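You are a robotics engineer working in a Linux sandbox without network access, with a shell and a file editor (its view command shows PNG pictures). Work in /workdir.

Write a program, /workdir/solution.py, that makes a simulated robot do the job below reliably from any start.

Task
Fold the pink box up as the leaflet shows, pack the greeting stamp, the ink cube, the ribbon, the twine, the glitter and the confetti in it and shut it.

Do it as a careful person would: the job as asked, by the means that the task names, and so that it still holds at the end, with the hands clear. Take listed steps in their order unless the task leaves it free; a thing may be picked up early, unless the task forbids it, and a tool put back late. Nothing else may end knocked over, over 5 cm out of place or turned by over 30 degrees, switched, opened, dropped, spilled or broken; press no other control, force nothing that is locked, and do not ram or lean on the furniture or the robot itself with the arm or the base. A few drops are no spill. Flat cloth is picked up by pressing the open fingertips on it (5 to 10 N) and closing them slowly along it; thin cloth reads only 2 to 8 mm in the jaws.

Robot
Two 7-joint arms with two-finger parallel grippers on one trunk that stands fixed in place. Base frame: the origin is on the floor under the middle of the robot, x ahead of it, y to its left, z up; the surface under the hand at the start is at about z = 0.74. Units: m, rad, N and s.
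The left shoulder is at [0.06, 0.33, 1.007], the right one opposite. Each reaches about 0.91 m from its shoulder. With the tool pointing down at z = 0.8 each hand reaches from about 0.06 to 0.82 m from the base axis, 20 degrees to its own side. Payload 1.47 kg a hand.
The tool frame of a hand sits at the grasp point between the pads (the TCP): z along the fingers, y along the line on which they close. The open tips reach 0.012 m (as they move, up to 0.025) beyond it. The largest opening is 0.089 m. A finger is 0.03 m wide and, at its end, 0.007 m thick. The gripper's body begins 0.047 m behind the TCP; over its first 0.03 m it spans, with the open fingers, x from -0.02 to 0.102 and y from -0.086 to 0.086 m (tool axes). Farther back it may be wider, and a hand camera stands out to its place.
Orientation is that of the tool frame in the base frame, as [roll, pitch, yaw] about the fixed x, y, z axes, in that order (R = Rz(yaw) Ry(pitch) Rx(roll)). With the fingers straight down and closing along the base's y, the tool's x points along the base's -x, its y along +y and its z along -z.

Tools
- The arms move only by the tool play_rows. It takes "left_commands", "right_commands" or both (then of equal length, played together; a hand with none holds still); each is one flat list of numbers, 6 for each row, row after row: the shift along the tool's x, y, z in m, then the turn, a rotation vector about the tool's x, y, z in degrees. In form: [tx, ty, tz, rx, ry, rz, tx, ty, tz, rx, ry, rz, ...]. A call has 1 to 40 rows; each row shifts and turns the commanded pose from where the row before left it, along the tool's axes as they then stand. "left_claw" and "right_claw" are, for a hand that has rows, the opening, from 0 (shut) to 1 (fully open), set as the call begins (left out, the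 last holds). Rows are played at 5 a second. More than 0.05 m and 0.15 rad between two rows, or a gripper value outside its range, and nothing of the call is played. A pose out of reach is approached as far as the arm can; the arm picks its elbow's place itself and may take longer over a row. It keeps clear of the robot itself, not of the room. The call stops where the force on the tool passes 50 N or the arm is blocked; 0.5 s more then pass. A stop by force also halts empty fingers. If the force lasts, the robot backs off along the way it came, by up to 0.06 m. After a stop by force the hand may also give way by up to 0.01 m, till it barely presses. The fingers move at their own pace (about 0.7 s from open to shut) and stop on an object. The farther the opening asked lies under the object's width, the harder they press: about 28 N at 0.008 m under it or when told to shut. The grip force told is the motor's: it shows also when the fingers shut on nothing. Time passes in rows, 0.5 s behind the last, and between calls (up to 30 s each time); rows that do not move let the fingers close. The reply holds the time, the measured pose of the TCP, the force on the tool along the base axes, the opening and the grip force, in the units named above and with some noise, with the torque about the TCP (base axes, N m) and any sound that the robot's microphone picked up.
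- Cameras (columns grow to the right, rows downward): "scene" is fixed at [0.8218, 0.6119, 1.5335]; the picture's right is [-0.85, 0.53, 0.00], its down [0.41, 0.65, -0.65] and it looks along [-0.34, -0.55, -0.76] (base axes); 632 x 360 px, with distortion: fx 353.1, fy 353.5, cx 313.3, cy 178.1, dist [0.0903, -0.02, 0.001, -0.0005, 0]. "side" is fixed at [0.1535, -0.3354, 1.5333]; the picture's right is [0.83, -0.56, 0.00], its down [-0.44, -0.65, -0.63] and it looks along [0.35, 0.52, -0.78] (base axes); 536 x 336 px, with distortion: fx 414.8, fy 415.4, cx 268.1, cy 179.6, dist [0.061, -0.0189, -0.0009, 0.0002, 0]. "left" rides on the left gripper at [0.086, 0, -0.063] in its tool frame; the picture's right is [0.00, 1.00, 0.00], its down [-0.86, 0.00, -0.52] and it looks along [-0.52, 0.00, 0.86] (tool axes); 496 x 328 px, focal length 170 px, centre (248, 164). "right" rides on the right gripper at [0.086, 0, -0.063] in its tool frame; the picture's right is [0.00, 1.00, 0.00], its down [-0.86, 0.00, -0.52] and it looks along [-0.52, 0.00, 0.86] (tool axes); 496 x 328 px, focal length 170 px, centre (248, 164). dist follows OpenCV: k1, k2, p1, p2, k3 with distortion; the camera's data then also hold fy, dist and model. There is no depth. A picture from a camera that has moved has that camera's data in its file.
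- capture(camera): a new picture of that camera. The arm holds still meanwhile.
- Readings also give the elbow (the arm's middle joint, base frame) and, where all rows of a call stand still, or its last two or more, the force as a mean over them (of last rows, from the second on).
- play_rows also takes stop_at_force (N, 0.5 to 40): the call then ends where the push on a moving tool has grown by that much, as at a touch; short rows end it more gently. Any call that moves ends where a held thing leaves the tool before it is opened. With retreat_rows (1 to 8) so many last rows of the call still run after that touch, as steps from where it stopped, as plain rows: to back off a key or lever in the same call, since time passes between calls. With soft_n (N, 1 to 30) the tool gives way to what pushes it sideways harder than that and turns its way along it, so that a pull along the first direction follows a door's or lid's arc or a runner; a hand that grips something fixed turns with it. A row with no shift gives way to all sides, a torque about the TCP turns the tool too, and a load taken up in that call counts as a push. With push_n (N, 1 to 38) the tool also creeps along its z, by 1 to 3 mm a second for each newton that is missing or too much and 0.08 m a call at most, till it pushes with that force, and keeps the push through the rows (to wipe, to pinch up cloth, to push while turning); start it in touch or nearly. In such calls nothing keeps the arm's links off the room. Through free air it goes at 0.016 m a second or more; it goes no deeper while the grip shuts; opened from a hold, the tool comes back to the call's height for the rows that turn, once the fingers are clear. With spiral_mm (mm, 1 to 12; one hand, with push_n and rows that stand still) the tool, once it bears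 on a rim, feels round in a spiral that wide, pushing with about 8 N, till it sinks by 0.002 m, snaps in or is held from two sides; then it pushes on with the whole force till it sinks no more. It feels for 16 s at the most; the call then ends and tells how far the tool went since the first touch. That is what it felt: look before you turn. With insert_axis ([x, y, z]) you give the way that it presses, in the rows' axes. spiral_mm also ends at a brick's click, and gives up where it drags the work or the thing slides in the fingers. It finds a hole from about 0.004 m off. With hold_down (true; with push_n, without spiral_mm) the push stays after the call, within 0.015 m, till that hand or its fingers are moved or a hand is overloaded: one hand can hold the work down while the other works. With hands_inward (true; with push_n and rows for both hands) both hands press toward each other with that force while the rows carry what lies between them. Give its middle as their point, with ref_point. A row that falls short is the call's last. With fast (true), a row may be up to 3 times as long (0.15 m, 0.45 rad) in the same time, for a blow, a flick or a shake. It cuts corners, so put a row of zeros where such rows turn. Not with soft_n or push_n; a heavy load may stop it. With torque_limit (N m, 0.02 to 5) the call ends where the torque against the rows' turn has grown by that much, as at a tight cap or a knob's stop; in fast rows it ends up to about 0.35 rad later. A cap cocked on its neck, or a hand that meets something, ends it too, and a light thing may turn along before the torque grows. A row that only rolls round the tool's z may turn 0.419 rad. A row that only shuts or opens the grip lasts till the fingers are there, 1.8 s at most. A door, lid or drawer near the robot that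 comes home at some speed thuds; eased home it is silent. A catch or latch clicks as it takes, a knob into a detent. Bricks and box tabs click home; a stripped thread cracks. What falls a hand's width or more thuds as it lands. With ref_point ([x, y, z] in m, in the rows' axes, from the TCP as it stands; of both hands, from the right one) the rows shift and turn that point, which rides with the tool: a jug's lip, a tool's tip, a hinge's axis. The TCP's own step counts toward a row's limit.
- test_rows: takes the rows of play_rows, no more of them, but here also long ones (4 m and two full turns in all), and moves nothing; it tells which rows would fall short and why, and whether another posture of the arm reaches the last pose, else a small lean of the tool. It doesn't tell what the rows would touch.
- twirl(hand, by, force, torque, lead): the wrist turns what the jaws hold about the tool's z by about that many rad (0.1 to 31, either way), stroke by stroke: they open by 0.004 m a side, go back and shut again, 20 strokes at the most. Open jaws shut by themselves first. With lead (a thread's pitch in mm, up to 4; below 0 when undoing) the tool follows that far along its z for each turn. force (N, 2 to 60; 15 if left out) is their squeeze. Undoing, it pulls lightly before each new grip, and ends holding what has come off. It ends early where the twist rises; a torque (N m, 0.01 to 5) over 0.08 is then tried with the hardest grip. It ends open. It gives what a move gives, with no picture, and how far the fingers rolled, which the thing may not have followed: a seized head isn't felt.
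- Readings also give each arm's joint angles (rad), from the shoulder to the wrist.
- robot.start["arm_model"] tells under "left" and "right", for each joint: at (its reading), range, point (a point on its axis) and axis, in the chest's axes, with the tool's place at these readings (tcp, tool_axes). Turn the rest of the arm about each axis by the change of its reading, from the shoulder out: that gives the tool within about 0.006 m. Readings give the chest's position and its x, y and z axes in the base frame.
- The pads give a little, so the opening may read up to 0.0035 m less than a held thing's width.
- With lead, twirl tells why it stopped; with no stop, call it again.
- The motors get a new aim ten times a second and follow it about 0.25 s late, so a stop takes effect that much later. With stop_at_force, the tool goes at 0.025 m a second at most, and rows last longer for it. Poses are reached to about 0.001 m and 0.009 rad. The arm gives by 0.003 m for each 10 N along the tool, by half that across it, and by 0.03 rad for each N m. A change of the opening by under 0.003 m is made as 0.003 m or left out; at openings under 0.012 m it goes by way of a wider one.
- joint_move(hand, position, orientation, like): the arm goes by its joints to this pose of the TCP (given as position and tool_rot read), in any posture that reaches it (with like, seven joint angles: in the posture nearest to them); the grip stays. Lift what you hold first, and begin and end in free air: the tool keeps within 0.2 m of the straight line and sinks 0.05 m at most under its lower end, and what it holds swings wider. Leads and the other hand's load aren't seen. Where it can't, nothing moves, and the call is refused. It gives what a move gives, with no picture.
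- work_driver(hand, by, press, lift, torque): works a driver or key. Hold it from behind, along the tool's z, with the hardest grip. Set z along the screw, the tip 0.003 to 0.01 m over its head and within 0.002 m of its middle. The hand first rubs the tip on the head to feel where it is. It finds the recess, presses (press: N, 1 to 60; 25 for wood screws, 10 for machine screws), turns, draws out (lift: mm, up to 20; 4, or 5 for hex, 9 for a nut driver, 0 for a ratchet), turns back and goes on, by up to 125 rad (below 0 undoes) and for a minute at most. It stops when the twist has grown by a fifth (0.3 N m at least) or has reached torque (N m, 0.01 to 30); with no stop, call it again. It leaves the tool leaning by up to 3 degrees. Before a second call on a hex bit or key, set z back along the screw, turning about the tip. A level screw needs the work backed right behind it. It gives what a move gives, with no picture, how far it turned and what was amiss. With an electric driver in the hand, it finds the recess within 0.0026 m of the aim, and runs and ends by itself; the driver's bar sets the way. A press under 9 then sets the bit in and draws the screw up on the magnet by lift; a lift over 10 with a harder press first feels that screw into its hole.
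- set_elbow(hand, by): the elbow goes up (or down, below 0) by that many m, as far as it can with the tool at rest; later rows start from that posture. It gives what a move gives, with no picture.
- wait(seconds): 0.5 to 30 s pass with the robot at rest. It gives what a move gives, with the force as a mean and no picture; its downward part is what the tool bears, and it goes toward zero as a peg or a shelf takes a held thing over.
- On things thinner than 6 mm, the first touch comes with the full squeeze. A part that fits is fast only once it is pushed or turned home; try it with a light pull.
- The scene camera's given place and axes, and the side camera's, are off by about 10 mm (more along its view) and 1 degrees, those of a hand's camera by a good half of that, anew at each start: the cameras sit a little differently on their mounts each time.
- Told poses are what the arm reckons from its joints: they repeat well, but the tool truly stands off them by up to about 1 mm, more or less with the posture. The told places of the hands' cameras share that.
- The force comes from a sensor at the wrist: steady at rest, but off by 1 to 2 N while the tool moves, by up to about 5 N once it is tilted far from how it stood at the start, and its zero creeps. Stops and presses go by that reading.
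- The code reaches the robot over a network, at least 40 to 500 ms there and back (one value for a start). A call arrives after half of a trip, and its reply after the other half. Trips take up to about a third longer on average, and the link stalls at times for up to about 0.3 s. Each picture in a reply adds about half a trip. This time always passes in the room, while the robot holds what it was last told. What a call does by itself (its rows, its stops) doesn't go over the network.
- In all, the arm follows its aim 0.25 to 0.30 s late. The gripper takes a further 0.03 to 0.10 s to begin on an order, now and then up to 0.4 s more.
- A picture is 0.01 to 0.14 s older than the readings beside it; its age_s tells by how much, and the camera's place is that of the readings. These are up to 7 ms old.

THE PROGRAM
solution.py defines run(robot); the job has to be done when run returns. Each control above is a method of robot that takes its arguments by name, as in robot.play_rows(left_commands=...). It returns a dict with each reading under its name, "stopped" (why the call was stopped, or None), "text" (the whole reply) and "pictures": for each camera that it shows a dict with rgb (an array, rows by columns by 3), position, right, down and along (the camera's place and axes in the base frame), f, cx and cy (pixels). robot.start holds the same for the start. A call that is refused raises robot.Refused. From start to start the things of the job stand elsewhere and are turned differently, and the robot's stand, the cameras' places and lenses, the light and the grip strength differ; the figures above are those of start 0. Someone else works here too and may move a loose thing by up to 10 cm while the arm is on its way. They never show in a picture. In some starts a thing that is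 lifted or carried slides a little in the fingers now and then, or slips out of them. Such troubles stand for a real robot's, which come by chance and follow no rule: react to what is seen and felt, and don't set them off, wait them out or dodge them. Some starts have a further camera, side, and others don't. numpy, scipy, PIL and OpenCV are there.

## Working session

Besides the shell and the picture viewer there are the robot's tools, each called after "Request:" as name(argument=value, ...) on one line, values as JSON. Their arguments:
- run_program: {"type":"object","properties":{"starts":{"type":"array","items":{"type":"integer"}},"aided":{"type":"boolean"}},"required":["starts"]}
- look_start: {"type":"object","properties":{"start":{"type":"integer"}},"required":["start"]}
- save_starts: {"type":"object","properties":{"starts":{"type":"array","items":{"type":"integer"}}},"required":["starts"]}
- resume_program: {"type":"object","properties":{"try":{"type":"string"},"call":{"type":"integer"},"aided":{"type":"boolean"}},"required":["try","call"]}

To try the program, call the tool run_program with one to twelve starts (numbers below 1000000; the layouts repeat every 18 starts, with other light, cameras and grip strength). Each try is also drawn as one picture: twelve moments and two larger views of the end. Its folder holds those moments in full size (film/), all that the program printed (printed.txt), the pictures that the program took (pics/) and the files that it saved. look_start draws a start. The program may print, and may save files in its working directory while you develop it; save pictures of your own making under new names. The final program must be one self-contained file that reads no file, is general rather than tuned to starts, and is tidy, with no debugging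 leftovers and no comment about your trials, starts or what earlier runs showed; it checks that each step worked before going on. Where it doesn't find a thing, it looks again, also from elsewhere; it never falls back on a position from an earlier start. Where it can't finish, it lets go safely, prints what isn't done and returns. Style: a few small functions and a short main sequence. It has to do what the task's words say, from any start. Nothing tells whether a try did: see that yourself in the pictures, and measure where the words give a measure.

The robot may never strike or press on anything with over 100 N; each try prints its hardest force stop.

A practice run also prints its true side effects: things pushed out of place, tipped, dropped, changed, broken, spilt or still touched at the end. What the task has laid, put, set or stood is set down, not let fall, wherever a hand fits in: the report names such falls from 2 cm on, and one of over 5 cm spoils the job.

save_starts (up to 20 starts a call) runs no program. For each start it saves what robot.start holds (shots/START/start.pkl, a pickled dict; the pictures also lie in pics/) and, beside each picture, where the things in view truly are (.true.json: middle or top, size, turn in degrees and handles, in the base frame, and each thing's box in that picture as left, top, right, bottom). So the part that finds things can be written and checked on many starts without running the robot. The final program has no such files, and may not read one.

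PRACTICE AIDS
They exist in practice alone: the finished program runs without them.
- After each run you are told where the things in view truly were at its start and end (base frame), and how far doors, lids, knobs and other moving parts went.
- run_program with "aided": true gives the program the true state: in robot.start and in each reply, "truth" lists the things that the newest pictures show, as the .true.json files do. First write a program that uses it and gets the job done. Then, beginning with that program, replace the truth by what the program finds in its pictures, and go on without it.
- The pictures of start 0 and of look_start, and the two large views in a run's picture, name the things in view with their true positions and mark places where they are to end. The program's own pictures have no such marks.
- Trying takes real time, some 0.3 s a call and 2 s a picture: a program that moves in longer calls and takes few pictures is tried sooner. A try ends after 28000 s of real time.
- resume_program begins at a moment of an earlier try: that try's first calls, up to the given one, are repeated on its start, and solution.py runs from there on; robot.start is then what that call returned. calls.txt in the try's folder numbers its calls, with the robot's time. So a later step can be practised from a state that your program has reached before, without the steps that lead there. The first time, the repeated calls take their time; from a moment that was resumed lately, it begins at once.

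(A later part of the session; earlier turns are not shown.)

```bash
cd /workdir; ls; wc -l src/*.py
```

```text
build.py
d1.py
dev.py
e1.py
f1.py
f2.py
f3.py
f4.py
f5.py
f6.py
lg.sh
lib0.py
lib1.py
lib2.py
log.txt
m.py
mm.py
mock.py
off.py
ov.py
pics
runs
shots
shots.pkl
show.py
solution.py
src
start0
t1.py
t10.py
t11.py
t12.py
t13.py
t14.py
t2.py
t3.py
t4.py
t5.py
t6.py
t7.py
t8.py
t9.py
tab.py
tab2.py
top.py
v
vis.py
x_mock.py
x_truth.py
   75 src/a_geom.py
   63 src/b_model.py
  192 src/c_sight.py
  201 src/d_rig.py
  159 src/e_place.py
  282 src/f_fold.py
  188 src/g_pack.py
   61 src/h_shut.py
 1221 total
```

```bash
cd /workdir; cat src/a_geom.py src/b_model.py src/c_sight.py
```

```text
"""Fold the pink mailer box, pack the six craft supplies in it and shut the lid.

Lengths are in mm, angles in degrees. The box frame has its origin on the table under the middle of
the box's base, x towards its right side and y towards its lid.
"""
import re
from itertools import product

import cv2
import numpy as np
from scipy.spatial.transform import Rotation

X, Y, Z = np.eye(3)
LEFT, RIGHT = HANDS = ('left', 'right')
SIGN = {LEFT: -1, RIGHT: 1}
SHOULDER = {LEFT: np.array([60, 330, 1007.]), RIGHT: np.array([60, -330, 1007.])}
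TABLE_Z = 740
FULL_OPENING = 88.8


class Failed(Exception):
    """A step that could not be done."""


# ---------------------------------------------------------------- geometry

def sin(a):
    return np.sin(np.radians(a))


def cos(a):
    return np.cos(np.radians(a))


def wrap(a):
    return (a + 180) % 360 - 180


def heading(v):
    return np.degrees(np.arctan2(v[1], v[0]))


def rot(axis, a):
    return Rotation.from_rotvec(np.asarray(axis) * np.radians(a)).as_matrix()


def tool(camera, lean=0, towards=0):
    """Fingers down, the camera on the side `camera`, the wrist leaning `towards` a heading."""
    return rot([-sin(towards), cos(towards), 0], lean) @ rot(Z, camera) @ np.diag([1., -1, -1])


def tip_length(opening):
    """How far the fingertips reach beyond the TCP."""
    return np.sqrt(55 ** 2 - (opening / 2 - 8.9) ** 2) - 30


def tip_at(point, R, opening=0, finger=None, along=0):
    """The pose with the fingertips' middle at point, or the pad edge of the finger on that side."""
    side = 0 if finger is None else np.sign(R[:, 1] @ finger)
    return np.asarray(point, float) - R @ [along, side * opening / 2, tip_length(opening)], R


def shifted(pose, by):
    return pose[0] + by, pose[1]


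def backed(pose, by):
    return pose[0] - by * pose[1][:, 2], pose[1]


def turned(pose, pivot, axis, a):
    Q = rot(axis, a)
    return pivot + Q @ (pose[0] - pivot), Q @ pose[1]


# ---------------------------------------------------------------- the box

def mirrored(outline):
    return [(-x, y) for x, y in outline]


def strip(half0, y0, half1, y1):
    return [(-half0, y0), (half0, y0), (half1, y1), (-half1, y1)]


def blank_panels():
    """name: (parent, outward direction, the hinge's distance from the middle, flat outline)."""
    panels = {
        'base': (None, Y, 0, strip(101.5, -66.6, 101.5, 66.6)),
        'front wall': ('base', -Y, 66.6, strip(102, -66.6, 102, -113.8)),
        'wall top': ('front wall', -Y, 113.8, strip(98.5, -113.8, 98.5, -120.4)),
        'inner wall': ('wall top', -Y, 120.4, strip(98.5, -120.4, 96, -165)),
        'back wall': ('base', Y, 66.6, strip(102, 66.6, 102, 113.7)),
        'lid': ('back wall', Y, 113.7, strip(97.5, 113.7, 97.5, 236.6)),
        'flap': ('lid', Y, 236.6, strip(92, 236.6, 80.5, 275.2))}
    right = {
        'side': [(101.5, -63.3), (149, -63.3), (149, 63.3), (101.5, 63.3)],
        'front ear': [(104, -63.3), (146.7, -63.3), (146.7, -103), (137, -122.3), (104, -122.3)],
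        'back ear': [(104, 63.3), (146.7, 63.3), (146.7, 97.5), (137, 117.5), (104, 117.5)],
        'wing': [(97.5, 119), (110, 124.5), (120, 134.6), (135.7, 161), (135.7, 215.5), (97.5, 230.5)],
        'tab': [(37, -165), (75, -165), (70, -168), (42, -168)]}
    for hand, s in SIGN.items():
        hinges = {'side': ('base', s * X, 101.5), 'front ear': (hand + ' side', -Y, 63.3),
                  'back ear': (hand + ' side', Y, 63.3), 'wing': ('lid', s * X, 97.5),
                  'tab': ('inner wall', -Y, 165)}
        for part, outline in right.items():
            panels[f'{hand} {part}'] = hinges[part] + (outline if s > 0 else mirrored(outline),)
    return panels


def rim_points(outline, spacing=15):
    corners = np.array(outline, float)
    return np.vstack([np.linspace(p, q, int(np.linalg.norm(q - p) / spacing) + 1, endpoint=False)
                      for p, q in zip(corners, np.roll(corners, -1, 0))])


PANELS = blank_panels()
SLABS = {name: np.vstack([np.insert(rim_points(panel[3]), 2, z, 1) for z in (0, 3)])
         for name, panel in PANELS.items()}
BACK_HINGE = np.array([0, 66.6, 0])
PLACE = ['x', 'y', 'yaw']


def box_frame(box):
    return np.array([box['x'], box['y'], TABLE_Z]), rot(Z, box['yaw'])


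def box_slabs(box):
    """Points on each panel, in the base frame. `box` holds its place and its hinges' angles."""
    origin, B = box_frame(box)
    t, R = turned((np.zeros(3), np.eye(3)), BACK_HINGE, X, -box['back wall'] * box['on lid'])
    placed = {None: (origin + B @ t, B @ R)}
    for name, (parent, out, distance, _) in PANELS.items():
        t, R = turned((np.zeros(3), np.eye(3)), out * distance + 1.5 * Z, (out[1], -out[0], 0), box[name])
        placed[name] = placed[parent][0] + placed[parent][1] @ t, placed[parent][1] @ R
    return [placed[name][0] + SLABS[name] @ placed[name][1].T for name in PANELS]


# ---------------------------------------------------------------- sight

GRID_CORNER = np.array([100, -500])


def table_grid():
    """Points of the table's plane, 5 mm apart."""
    return np.insert(np.indices((180, 240)).transpose(1, 2, 0) * 5. + GRID_CORNER, 2, TABLE_Z, 2)


def grid_cell(points):
    return np.clip(np.round((points[..., :2] - GRID_CORNER) / 5), 0, [179, 239]).astype(np.int32)


def commonest(colours):
    """The most frequent yellowish colour: that of the table."""
    counts, *edges = np.histogram2d(*colours.reshape(-1, 2).T, bins=50, range=[(-0.4, 0.1), (0.17, 0.67)])
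    peak = np.unravel_index(cv2.GaussianBlur(counts, (0, 0), 1.5).argmax(), counts.shape)
    return np.array([edge[i] + 0.005 for edge, i in zip(edges, peak)], np.float32)


class View:
    """A picture, sorted into pink card, background and what may hide either."""

    def __init__(self, camera, picture, table=None):
        self.camera, self.rgb = camera, picture['rgb']
        self.position = np.array(picture['position']) * 1000
        self.axes = np.array([picture[k] for k in ('right', 'down', 'along')]).T
        self.focal = np.array([picture['f'], picture.get('fy', picture['f'])])
        self.centre = np.array([picture['cx'], picture['cy']])
        self.dist = np.array(picture.get('dist', np.zeros(5)), float)
        rgb = cv2.GaussianBlur(self.rgb.astype(np.float32), (0, 0), 0.7) + 3
        r, g, b = np.log(rgb).transpose(2, 0, 1)
        colour, self.bright = np.dstack([r + b - 2 * g, g - b]), rgb.max(2)
        self.table = commonest(self.sample(colour, table_grid()[40:120, :220], {})) if table is None else table
        self.magenta, yellow = (colour - self.table).transpose(2, 0, 1)
        self.blue = -yellow - 0.65 * self.magenta  # zero for wood, pink card and any blend of the two
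        self.pink = np.clip((self.magenta - 0.13) / 0.25, 0, 1)
        other = ((self.blue > 0.1) & (self.magenta < 0.28)) | (self.bright < 48) | (self.bright > 256)
        other = cv2.morphologyEx(other.astype(np.uint8), cv2.MORPH_OPEN, np.ones((3, 3)))
        self.known = 1 - cv2.dilate(other, np.ones((7, 7))).astype(np.float32)

    def placed(self, mounts):
        """The camera's place and axes, corrected for how it sits on its mount."""
        error = [mounts.get((self.camera, i), 0) for i in range(6)]
        return self.position + self.axes @ error[:3], self.axes @ rot(error[3:], 1)

    def project(self, points, mounts):
        """Pixels of base-frame points, and which of them lie before the camera."""
        position, axes = self.placed(mounts)
        q = (points - position) @ axes
        xy = q[..., :2] / np.maximum(q[..., 2:], 15)
        r2 = np.minimum((xy ** 2).sum(-1, keepdims=True), 2)
        return xy * (1 + self.dist[0] * r2 + self.dist[1] * r2 ** 2) * self.focal + self.centre, q[..., 2] > 15

    def on_plane(self, pixels, height, mounts):
        """Where the pixels' rays meet the level plane that high above the table."""
        position, axes = self.placed(mounts)
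        xy = ((pixels - self.centre) / self.focal).reshape(-1, 1, 2)
        rays = np.insert(cv2.undistortPoints(xy, np.eye(3), self.dist)[:, 0], 2, 1, 1) @ axes.T
        return position + rays * (TABLE_Z + height - position[2]) / np.minimum(rays[:, 2:], -0.05)

    def sample(self, image, points, mounts):
        """The image's values at a grid of base-frame points; 0 outside the picture."""
        pixels, ahead = self.project(points, mounts)
        pixels[~ahead] = -10
        return cv2.remap(image.astype(np.float32), pixels.astype(np.float32), None, cv2.INTER_LINEAR)

    def silhouette(self, slabs, mounts, scale=4):
        h, w = self.pink.shape
        pixels, ahead = self.project(np.vstack(slabs), mounts)
        pixels = np.round(((pixels + 0.5) * scale - 0.5) * 16).astype(np.int32)
        canvas = np.zeros((h * scale, w * scale), np.uint8)
        cuts = np.cumsum([len(s) for s in slabs])[:-1]
        for points, seen in zip(np.split(pixels, cuts), np.split(ahead, cuts)):
            if seen.sum() > 2:
                cv2.fillConvexPoly(canvas, cv2.convexHull(points[seen]), 255, shift=4)
        return cv2.resize(canvas, (w, h), interpolation=cv2.INTER_AREA).astype(np.float32) / 255


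def telling(view, box):
    """The pixels that tell card from background: those not hidden by the hands or by what is packed."""
    if not box['packed']:
        return view.known
    origin, B = box_frame(box)
    contents = origin + np.array(list(product((-88, 88), (-50, 55), (3, 24)))) @ B.T
    return view.known * np.maximum(1 - view.silhouette([contents], box, 1), view.pink)


def blurred(image, sigma):
    step = max(1, int(sigma / 1.5))
    small = cv2.resize(image, None, fx=1 / step, fy=1 / step, interpolation=cv2.INTER_AREA)
    return cv2.GaussianBlur(small, (0, 0), sigma / step).ravel()


def largest_patch(mask):
    mask = cv2.morphologyEx(mask.astype(np.uint8), cv2.MORPH_OPEN, np.ones((3, 3)))
    count, labels, stats, _ = cv2.connectedComponentsWithStats(mask)
    return (labels == 1 + stats[1:, cv2.CC_STAT_AREA].argmax()).astype(np.uint8) if count > 1 else mask


def misfit(views, box):
    """The share of the box's outline region that the pictures contradict."""
    slabs, wrong, area = box_slabs(box), 0, 1
    for view in views:
        drawn = view.silhouette(slabs, box, 1)
        near = cv2.dilate(drawn, np.ones((41, 41))) * telling(view, box)
        wrong += (np.abs(drawn - view.pink) * near).sum()
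        area += (np.maximum(drawn, view.pink) * near).sum()
    return wrong / area if area > 1500 else 1


def fit(views, box, spreads, blurs=(6, 3, 1.5, 1.5)):
    """Adjust the entries of `box` named in `spreads`, so that its outline matches the pictures."""
    box, keys = dict(box), list(spreads)
    start, prior = np.array([box.get(k, 0) for k in keys], float), 1 / np.array(list(spreads.values())) ** 2
    steps = [(1 if k[1] < 3 else 0.25) if isinstance(k, tuple) else {'x': 1, 'y': 1, 'yaw': 0.5}.get(k, 2)
             for k in keys]
    values = start.copy()
    for sigma in blurs:
        H, g = np.diag(prior), prior * (start - values)
        nudged = [{**box, k: v + s} for k, v, s in zip(keys, values, steps)]
        slabs = box_slabs(box)
        moved = [slabs if isinstance(k, tuple) else box_slabs(b) for k, b in zip(keys, nudged)]
        for view in views:
            drawn, known = view.silhouette(slabs, box), telling(view, box)
            error = blurred((view.pink - drawn) * known, sigma)
            J = np.zeros((len(keys), len(error)))
            for i, k in enumerate(keys):
                if not isinstance(k, tuple) or k[0] == view.camera:
                    J[i] = blurred((view.silhouette(moved[i], nudged[i]) - drawn) * known, sigma) / steps[i]
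            weight = 1 / (1 + (error / 0.15) ** 2) ** (1 if sigma > 2 else 2)
            H += (J * weight) @ J.T
            g += (J * weight) @ error
        values += np.linalg.solve(H, g)
        box.update(zip(keys, values))
    return box


def search(views, box, turns):
    """Lay the box over the largest pink patch, trying it turned by each of `turns`."""
    view = max(views, key=lambda v: (v.pink * v.known).sum())

    def middle(mask):
        m = cv2.moments(mask)
        return view.on_plane(np.array([m['m10'], m['m01']]) / max(m['m00'], 1), 0, box)[0]

    seen = middle(largest_patch((view.pink > 0.5) * view.known))
    tries = []
    for turn in turns:
        guess = {**box, 'x': seen[0], 'y': seen[1], 'yaw': box['yaw'] + turn}
        for _ in range(4):
            shift = seen - middle(view.silhouette(box_slabs(guess), guess, 1) * view.known)
            guess.update(x=guess['x'] + shift[0], y=guess['y'] + shift[1])
        tries.append(guess)
    best = sorted(tries, key=lambda b: misfit(views, b))[:3]
    loose = {'x': 100, 'y': 100, 'yaw': 30}
    return min((fit(views, b, loose, (12, 12, 6, 6, 3)) for b in best), key=lambda b: misfit(views, b))


class Table:
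    """Where the table's front edge runs, and how far each place is from the board and the leaflet."""

    def __init__(self, views, box):
        grid = table_grid()

        def votes(test):
            return sum(v.sample(test(v) & (v.bright > 48), grid, box) > 0.5 for v in views)

        taken = np.zeros(grid.shape[:2], np.uint8)
        board = largest_patch(votes(lambda v: (v.blue > 0.27) & (v.magenta < 0.2)) >= 2)
        if board.any():
            cv2.fillConvexPoly(board, cv2.boxPoints(cv2.minAreaRect(cv2.findNonZero(board))).round().astype(int), 1)
        for slab in box_slabs(box):
            cv2.fillConvexPoly(taken, cv2.convexHull(grid_cell(slab)[:, ::-1].copy()), 1)
        wood = votes(lambda v: (v.magenta < 0.06) & (v.blue < 0.1))
        tall = (wood == 0) & (grid[..., 0] > 600) & (cv2.dilate(taken | board, np.ones((5, 5))) == 0)
        tall = cv2.morphologyEx(tall.astype(np.uint8), cv2.MORPH_OPEN, np.ones((5, 5)))
        self.to_board, self.to_tall = (5 * np.minimum(cv2.distanceTransform(1 - m, cv2.DIST_L2, 5), 99)
                                       for m in (board, tall))
        self.board = grid[board > 0].mean(0) if board.any() else None
        colours = np.hstack([v.sample(np.log(v.rgb + 8.), grid[:80, 80:200], box) for v in views])
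        colours = np.ma.masked_less(colours, 2)
        steps = np.ma.median(np.abs(colours[4:] - colours[:-4]).sum(2), 1).filled(0)
        self.edge = grid[2 + steps.argmax(), 0, 0]

    def room(self, points):
        """Distances of the points from the board, from anything tall and from the table's edge."""
        i, j = np.moveaxis(grid_cell(points), -1, 0)
        return self.to_board[i, j], self.to_tall[i, j], points[..., 0] - self.edge
```

```bash
cd /workdir; cat src/d_rig.py src/e_place.py
```

```text
# ---------------------------------------------------------------- the arms

POSTURE = {LEFT: [-0.5, -0.3, 0.4, 2.2, 0.1, 1.1], RIGHT: [0, 0.5, 0.9, 1.7, -0.4, 1.2]}


def wrist_angle(hand, pose):
    """The camera's heading from the arm's own; the wrist can't turn through 180."""
    return wrap(heading(pose[1][:, 0]) - heading(pose[0] - SHOULDER[hand]))


def turn_between(R, Q):
    return Rotation.from_matrix(R.T @ Q).as_rotvec()


def in_rows(start, waypoints, step):
    """Cut the way into rows. Each waypoint holds a pose for every moving hand."""
    rows, before = [], np.zeros((len(start), 3))
    for goal in waypoints:
        shifts = np.array([q - p for (p, _), (q, _) in zip(start, goal)])
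        turns = np.array([turn_between(R, Q) for (_, R), (_, Q) in zip(start, goal)])
        lengths, speeds = np.linalg.norm(shifts, axis=1), np.linalg.norm(before, axis=1)
        count = int(max(lengths.max() / step, np.linalg.norm(turns, axis=1).max() / 0.145) - 1e-6) + 1
        if ((speeds > 14) & ((before * shifts).sum(1) < 0.7 * speeds * lengths)).any():
            rows.append(start)  # a pause, so that the corner isn't cut
        rows += [[(p + shift * i / count, R @ Rotation.from_rotvec(turn * i / count).as_matrix())
                  for (p, R), shift, turn in zip(start, shifts, turns)] for i in range(1, count + 1)]
        start, before = goal, shifts / count
    return rows


class Rig:
    """The robot, moved in the box frame, and what is known of the box."""

    def __init__(self, robot):
        self.robot, self.last = robot, robot.start
        self.box = dict.fromkeys([*PANELS, *PLACE, 'on lid', 'packed'], 0)
        self.table, self.colours, self.pressing, self.clicks = None, {}, {}, 0
        self.loose, self.packed = {}, set()
        self.aim = {hand: self.measured(hand) for hand in HANDS}

    def measured(self, hand):
        return (np.array(self.last[hand + '_position']) * 1000,
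                Rotation.from_euler('xyz', self.last[hand + '_tool_rot']).as_matrix())

    def local(self, pose):
        origin, B = box_frame(self.box)
        return B.T @ (pose[0] - origin), B.T @ pose[1]

    def world(self, pose):
        origin, B = box_frame(self.box)
        return origin + B @ pose[0], B @ pose[1]

    def pose(self, hand):
        return self.local(self.aim[hand])

    def opening(self, hand):
        return self.last[hand + '_grip_width'] * 1000

    def force(self, hand):
        return box_frame(self.box)[1].T @ self.last[hand + '_force']

    def call(self, name, **arguments):
        try:
            self.last = getattr(self.robot, name)(**arguments)
        except self.robot.Refused as refusal:
            raise Failed(f'a move was refused ({refusal})') from None
        heard = re.search('heard:.*', self.last['text'])
        self.clicks += heard[0].count('click') if heard else 0

    def play(self, hands, rows, openings, options):
        for i, hand in enumerate(hands):
            numbers = []
            for q, Q in (row[i] for row in rows):
                p, R = self.aim[hand]
                numbers += [*(R.T @ (q - p) / 1000), *np.degrees(turn_between(R, Q))]
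                self.aim[hand] = q, Q
            options = {**options, hand + '_commands': [float(n) for n in numbers]}
            if openings.get(hand) is not None:
                options[hand + '_claw'] = float(np.clip(openings[hand] / FULL_OPENING, 0, 1))
        self.call('play_rows', **options)
        if self.last['stopped']:
            self.aim.update({hand: self.measured(hand) for hand in hands})
        return self.last['stopped']

    def move(self, ways, openings=None, step=45, **options):
        """Take the hands through their lists of poses together. Tells whether a touch ended it."""
        hands, length = list(ways), max(len(way) for way in ways.values())
        waypoints = [[self.world(way[min(i, len(way) - 1)]) for way in ways.values()] for i in range(length)]
        rows = in_rows([self.aim[hand] for hand in hands], waypoints, step)
        while rows:
            stopped = self.play(hands, rows[:40], openings or {}, options)
            if not stopped:
                rows = rows[40:]
            elif 'left the tool' in stopped:
                done = int(re.search(r'row (\d+)', stopped)[1])
                rows = in_rows([self.aim[hand] for hand in hands], rows[min(done, len(rows) - 1):], step)
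            elif 'stop_at_force' in options:
                return True
            else:
                raise Failed(f'a move was stopped ({stopped})')
        for hand in hands:
            if np.linalg.norm(self.measured(hand)[0] - self.aim[hand][0]) > 35:
                self.aim[hand] = self.measured(hand)
                raise Failed(f'the {hand} hand did not get where it should')
        return False

    def go(self, hand, way, opening=None, **options):
        return self.move({hand: way}, {hand: opening}, **options)

    def nudge(self, hand, by, opening=None, rows=2, **options):
        way = [shifted(self.pose(hand), by * (i + 1) / rows) for i in range(rows)]
        return self.go(hand, way, opening, **options)

    def grip(self, hand, opening):
        self.nudge(hand, 0 * Z, opening, 3)

    def dwell(self, seconds):
        self.call('wait', seconds=seconds)

    def travel(self, goals, openings=None):
        """Through free air: up to the goal's height, then across, the wrist turning the way it can."""
        ways = {}
        for hand, (q, Q) in goals.items():
            p, R = self.pose(hand)
            ends = self.aim[hand], self.world((q, Q))
            turn = wrist_angle(hand, ends[1]) - wrist_angle(hand, ends[0]) + wrap(
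                heading(ends[1][0] - SHOULDER[hand]) - heading(ends[0][0] - SHOULDER[hand]))
            top = max(p[2], q[2])
            p, over = np.array([*p[:2], top]), np.array([*q[:2], top])
            ways[hand] = [(p, R), ((p + over) / 2, tool(heading(R[:, 0]) + turn / 2)), (over, Q), (q, Q)]
            if abs(turn) < 120:
                del ways[hand][1]
        self.move(ways, openings)
        self.aim.update({hand: self.measured(hand) for hand in goals})

    def jump(self, hand, pose, posture=None):
        """Go by the joints, to set the elbow and the wrist anew."""
        p, R = self.world(pose)
        like = [*(posture or POSTURE[hand]), -SIGN[hand] * np.radians(wrist_angle(hand, (p, R)))]
        self.call('joint_move', hand=hand, position=(p / 1000).tolist(), like=[float(q) for q in like],
                  orientation=Rotation.from_matrix(R).as_euler('xyz').tolist())
        self.aim[hand] = self.measured(hand)

    def touch(self, hand, pose, force=2):
        """Go down towards pose until the hand meets something; how far above pose that is."""
        if not self.go(hand, [pose], step=1.5, stop_at_force=force):
            raise Failed(f'the {hand} hand found nothing under it')
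        return self.pose(hand)[0][2] - pose[0][2]

    def bear_down(self, hand, force=28):
        """Hold down what the fingers touch. The arm gives outwards under load, so it aims inwards."""
        inwards = (self.local((SHOULDER[hand], np.eye(3)))[0] - self.pose(hand)[0]) * [1, 1, 0]
        self.pressing[hand] = (inwards * (2 / np.linalg.norm(inwards) + 0.009) - 12.6 * Z) * force / 28
        self.nudge(hand, self.pressing[hand], rows=3)
        self.keep_pushing(hand, force)

    def keep_pushing(self, hand, force):
        self.nudge(hand, 0 * Z, rows=3, push_n=force, hold_down=True,
                   insert_axis=(self.pose(hand)[1].T @ -Z).tolist())

    def let_up(self, hand, opening=None):
        if hand in self.pressing:
            self.nudge(hand, 3 * Z - self.pressing.pop(hand), rows=3)
        if opening:
            self.grip(hand, opening)
        self.nudge(hand, 25 * Z)
        self.aim[hand] = self.measured(hand)
        self.nudge(hand, 60 * Z)

    def view(self, camera):
        view = View(camera, self.robot.capture(camera=camera)['pictures'][camera], self.colours.get(camera))
        self.colours[camera] = view.table
        return view

    def look(self, hands, angles=None):
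        """Update the box's place, and those hinges for which `angles` lists possible values.

        Tells how far the box was from where it was thought to be.
        """
        angles = angles or {}
        before, spreads = self.box, {'x': 5, 'y': 5, 'yaw': 2, **dict.fromkeys(angles, 8)}
        views = [self.view(hand) for hand in hands]
        for wide in (False, True):
            box = search(views, before, (-20, 0, 20)) if wide else before
            for name, values in angles.items():
                box = min(({**box, name: a} for a in values), key=lambda b: misfit(views, b))
            box = fit(views, box, spreads, (6, 6, 3, 3, 1.5, 1.5))
            if misfit(views, box) < 0.1:
                self.box = box
                return np.hypot(box['x'] - before['x'], box['y'] - before['y']) + 2 * abs(box['yaw'] - before['yaw'])
        raise Failed('the box does not look as it should')

    def approach(self, goals, openings=None, angles=None):
        """Travel to poses over the box and look from there; follow the box if it has been moved."""
        for _ in range(4):
            self.travel(goals, openings)
            if self.look(list(goals), angles) < 10:
                return
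        raise Failed('the box keeps moving')


# ---------------------------------------------------------------- finding the blank and making room for it

SURVEY = [{LEFT: (400, 300, 1120, 200), RIGHT: (400, -50, 1100, 180)},
          {LEFT: (450, 220, 1000, 270), RIGHT: (500, -150, 1000, 90)},
          {LEFT: (550, 320, 1020, 0), RIGHT: (520, 0, 1020, 0)},
          {LEFT: (500, 400, 1070, 80), RIGHT: (480, 60, 960, -80)}]
MOUNTS = {(hand, i): 6 if i < 3 else 0.6 for hand in HANDS for i in range(6)}
MIDDLE = np.array([0, 45, 0])

# What a stage needs: the place that suits the arms, the front line that must lie on the table, and
# the right half of the outline that the card and the fingers sweep.
FOLDING = (462, 187, -86), -105, [(105, -185), (175, -125), (175, 120), (145, 220), (90, 290), (0, 290)]
ON_LID = (393, 187, -86), 40, [(115, -75), (115, 60), (165, 170), (165, 220), (150, 315), (0, 325)]
PACKING = (405, 180, -86), -78, [(115, -75), (115, 120), (110, 280), (0, 290)]


def survey_poses(rig, station):
    return {hand: rig.local((np.array(at[:3], float), tool(at[3]))) for hand, at in SURVEY[station].items()}


def survey(rig):
    """Find the blank and its surroundings, and how the cameras sit on the hands."""
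    for hand, pose in survey_poses(rig, 0).items():
        rig.jump(hand, pose)
    for _ in range(3):
        views = []
        for station in range(len(SURVEY)):
            rig.travel(survey_poses(rig, station))
            views += [rig.view(hand) for hand in HANDS]
        box = search(views[:2], rig.box, range(0, 360, 20))
        box = fit(views, box, {'x': 50, 'y': 50, 'yaw': 10, **MOUNTS}, (6, 6, 3, 3, 1.5, 1.5, 1.5))
        if misfit(views, box) < 0.05:
            rig.box, rig.table = {**box, 'yaw': wrap(box['yaw'] + 86) - 86}, Table(views, box)
            return
    raise Failed('the flat box was not found')


def on_table(places, points):
    """Box-frame points in the base frame, for any array of places (x, y, yaw)."""
    x, y, yaw = np.moveaxis(np.asarray(places, float)[..., None], -2, 0)
    u, v = np.asarray(points, float).T[:2]
    return np.stack([x + u * cos(yaw) - v * sin(yaw), y + u * sin(yaw) + v * cos(yaw)], -1)


def place_of(box):
    return np.array([box[k] for k in PLACE])


def place_cost(table, stage, places):
    ideal, front, half = stage
    board, tall, _ = table.room(on_table(places, rim_points(half + mirrored(half)[::-1])))
    edge = table.room(on_table(places, [(-102, front), (102, front)]))[2]
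    cramped = np.maximum(10 - np.minimum(board, tall), 0).max(-1) + np.maximum(-edge, 0).max(-1)
    return (((places - np.array(ideal)) / [30, 25, 7]) ** 2).sum(-1) + 4 * cramped


def best_place(table, stage):
    places = np.array(list(product(range(330, 520, 5), range(150, 320, 5), range(-94, -68, 2))))
    return places[place_cost(table, stage, places).argmin()]


def about(places, point):
    """Places told by another point of the box instead of its origin."""
    return np.concatenate([on_table(places, [point])[..., 0, :], places[..., 2:]], -1)


def slide_way(start, ends, count):
    """Places along straight strokes, the blank turning about its middle."""
    start, ends = about(start, MIDDLE), about(ends, MIDDLE)
    return about(start + (ends - start)[..., None, :] * np.linspace(0, 1, count)[:, None], -MIDDLE)


def edge_grips():
    """Pairs of opposite points on the blank's edge, the left hand's first."""
    pairs = [((-149, y), (149, y)) for y in (20, -40)] + [((x, -165), (x, 275)) for x in (-15, 15)]
    return [np.array(pair[::order], float) for pair in pairs for order in (1, -1)]


def stance_suits(table, hand, grip, stance, way):
    """For each stroke, whether the hand can follow its point of the grip."""
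    (mine, other), (side, lean) = grip[::-SIGN[hand]], stance
    out = (mine - other) / np.linalg.norm(mine - other)
    across = np.array([-out[1], out[0]])
    finger = on_table(way, [mine + out * a + across * b for a in (0, 22) for b in (-15, 15)])
    body = on_table(way, [mine + out * 55, mine + across * (side * 105 + lean), mine - across * side * 40])
    wrists = on_table(way, [mine + out * 7 + across * 260 * sin(lean), other]) - SHOULDER[hand][:2]
    arm, neighbour = np.moveaxis(wrists, -2, 0)
    reach = np.linalg.norm(arm, axis=-1)
    nearest = arm * np.clip((arm * neighbour).sum(-1) / reach ** 2, 0, 1)[..., None]
    bearing = heading(np.moveaxis(arm, -1, 0))
    uncrossed = SIGN[hand] * wrap(heading(np.moveaxis(neighbour, -1, 0)) - bearing) > 0
    board, _, edge = table.room(finger)
    return ((board.min(-1) > 4) & (edge.min(-1) > 5) & (table.room(body)[1].min(-1) > 15)
            & (reach > 230) & (reach < 695) & (np.abs(wrap(way[..., 2] + heading(side * across) - bearing)) < 145)
            & uncrossed & (np.linalg.norm(neighbour - nearest, axis=-1) > 165)).all(-1)


def plan_stroke(table, start, goal):
    """The two-handed stroke that brings the blank nearest to goal: its end, grip and stances."""
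    offsets = product(range(-120, 121, 20), range(-40, 201, 20), np.linspace(0, start[2] - goal[2], 13))
    ends = about(about(goal, MIDDLE) + np.array(list(offsets)), -MIDDLE)
    hull = cv2.convexHull(np.vstack(list(SLABS.values()))[:, :2].astype(np.float32))[:, 0]
    room = np.minimum(*table.room(on_table(slide_way(start, ends, 13), rim_points(hull, 30)))[:2]).min(-1)
    ends = ends[(room >= np.minimum(room[:, :1] - 2, 15)).all(1)]
    ways, miss = slide_way(start, ends, 13), np.linalg.norm((ends - goal) * [1, 1, 8], axis=1)
    stances, best, least = [(side, lean) for lean in (0, 16, -16) for side in (1, -1)], None, np.inf
    for grip in edge_grips():
        suits = np.array([[stance_suits(table, hand, grip, s, ways) for s in stances] for hand in HANDS])
        misses = np.where(suits.any(1).all(0), miss, np.inf)
        if misses.min(initial=np.inf) < least - 1:
            least, i = misses.min(), misses.argmin()
            best = ends[i], grip, {hand: stances[k] for hand, k in zip(HANDS, suits[..., i].argmax(1))}
    if least > np.linalg.norm((start - goal) * [1, 1, 8]) - 5:
        raise Failed('there is no room to move the flat box')
    return best


def moved_to(rig, pose, place):
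    """A box-frame pose, carried along as the box goes to another place."""
    origin, B = box_frame(dict(zip(PLACE, place)))
    return rig.local((origin + B @ pose[0], B @ pose[1]))


def slide_blank(rig, end, grip, stances):
    """Clamp the blank between the backs of the shut fingers and slide it over the table."""
    points = dict(zip(HANDS, np.insert(grip, 2, 0, 1)))
    across = (points[RIGHT] - points[LEFT]) / np.linalg.norm(grip[1] - grip[0])

    def beside(hand, gap, z):
        out, (side, lean) = SIGN[hand] * across, stances[hand]
        R = tool(heading(out) + 90 * side, lean, heading(out) + 90)
        return tip_at(points[hand] + out * (gap + 7) + (z + 15 * sin(abs(lean))) * Z, R)

    rig.travel({hand: beside(hand, 7, 110) for hand in HANDS}, dict.fromkeys(HANDS, 0))
    if rig.look(HANDS) > 10:
        return
    rig.move({hand: [beside(hand, 7, z) for z in (110, 14, 7)] for hand in HANDS})
    floor = {hand: rig.touch(hand, beside(hand, 7, -4)) - 4.5 for hand in HANDS}
    rig.move({hand: [beside(hand, gap, floor[hand]) for gap in (7, -3)] for hand in HANDS}, step=5)
    start = place_of(rig.box)
    way = slide_way(start, end, int(np.abs((end - start) / [12, 12, 3]).max()) + 3)
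    rig.move({hand: [moved_to(rig, beside(hand, -3, floor[hand]), p) for p in way] for hand in HANDS})
    rig.box.update(zip(PLACE, end))
    rig.move({hand: [beside(hand, 5, floor[hand] + 1), beside(hand, 5, 130)] for hand in HANDS})


def place_blank(rig):
    """Bring the blank to where both hands can work on it, its front towards the robot."""
    for _ in range(9):
        goal, here = best_place(rig.table, FOLDING), place_of(rig.box)
        if place_cost(rig.table, FOLDING, here) < place_cost(rig.table, FOLDING, goal) + 1.5 or (
                np.abs(here - goal) < [6, 6, 2]).all():
            return
        slide_blank(rig, *plan_stroke(rig.table, here, goal))
        rig.travel(survey_poses(rig, 2))
        rig.look(HANDS)
    raise Failed('the flat box could not be moved into place')
```

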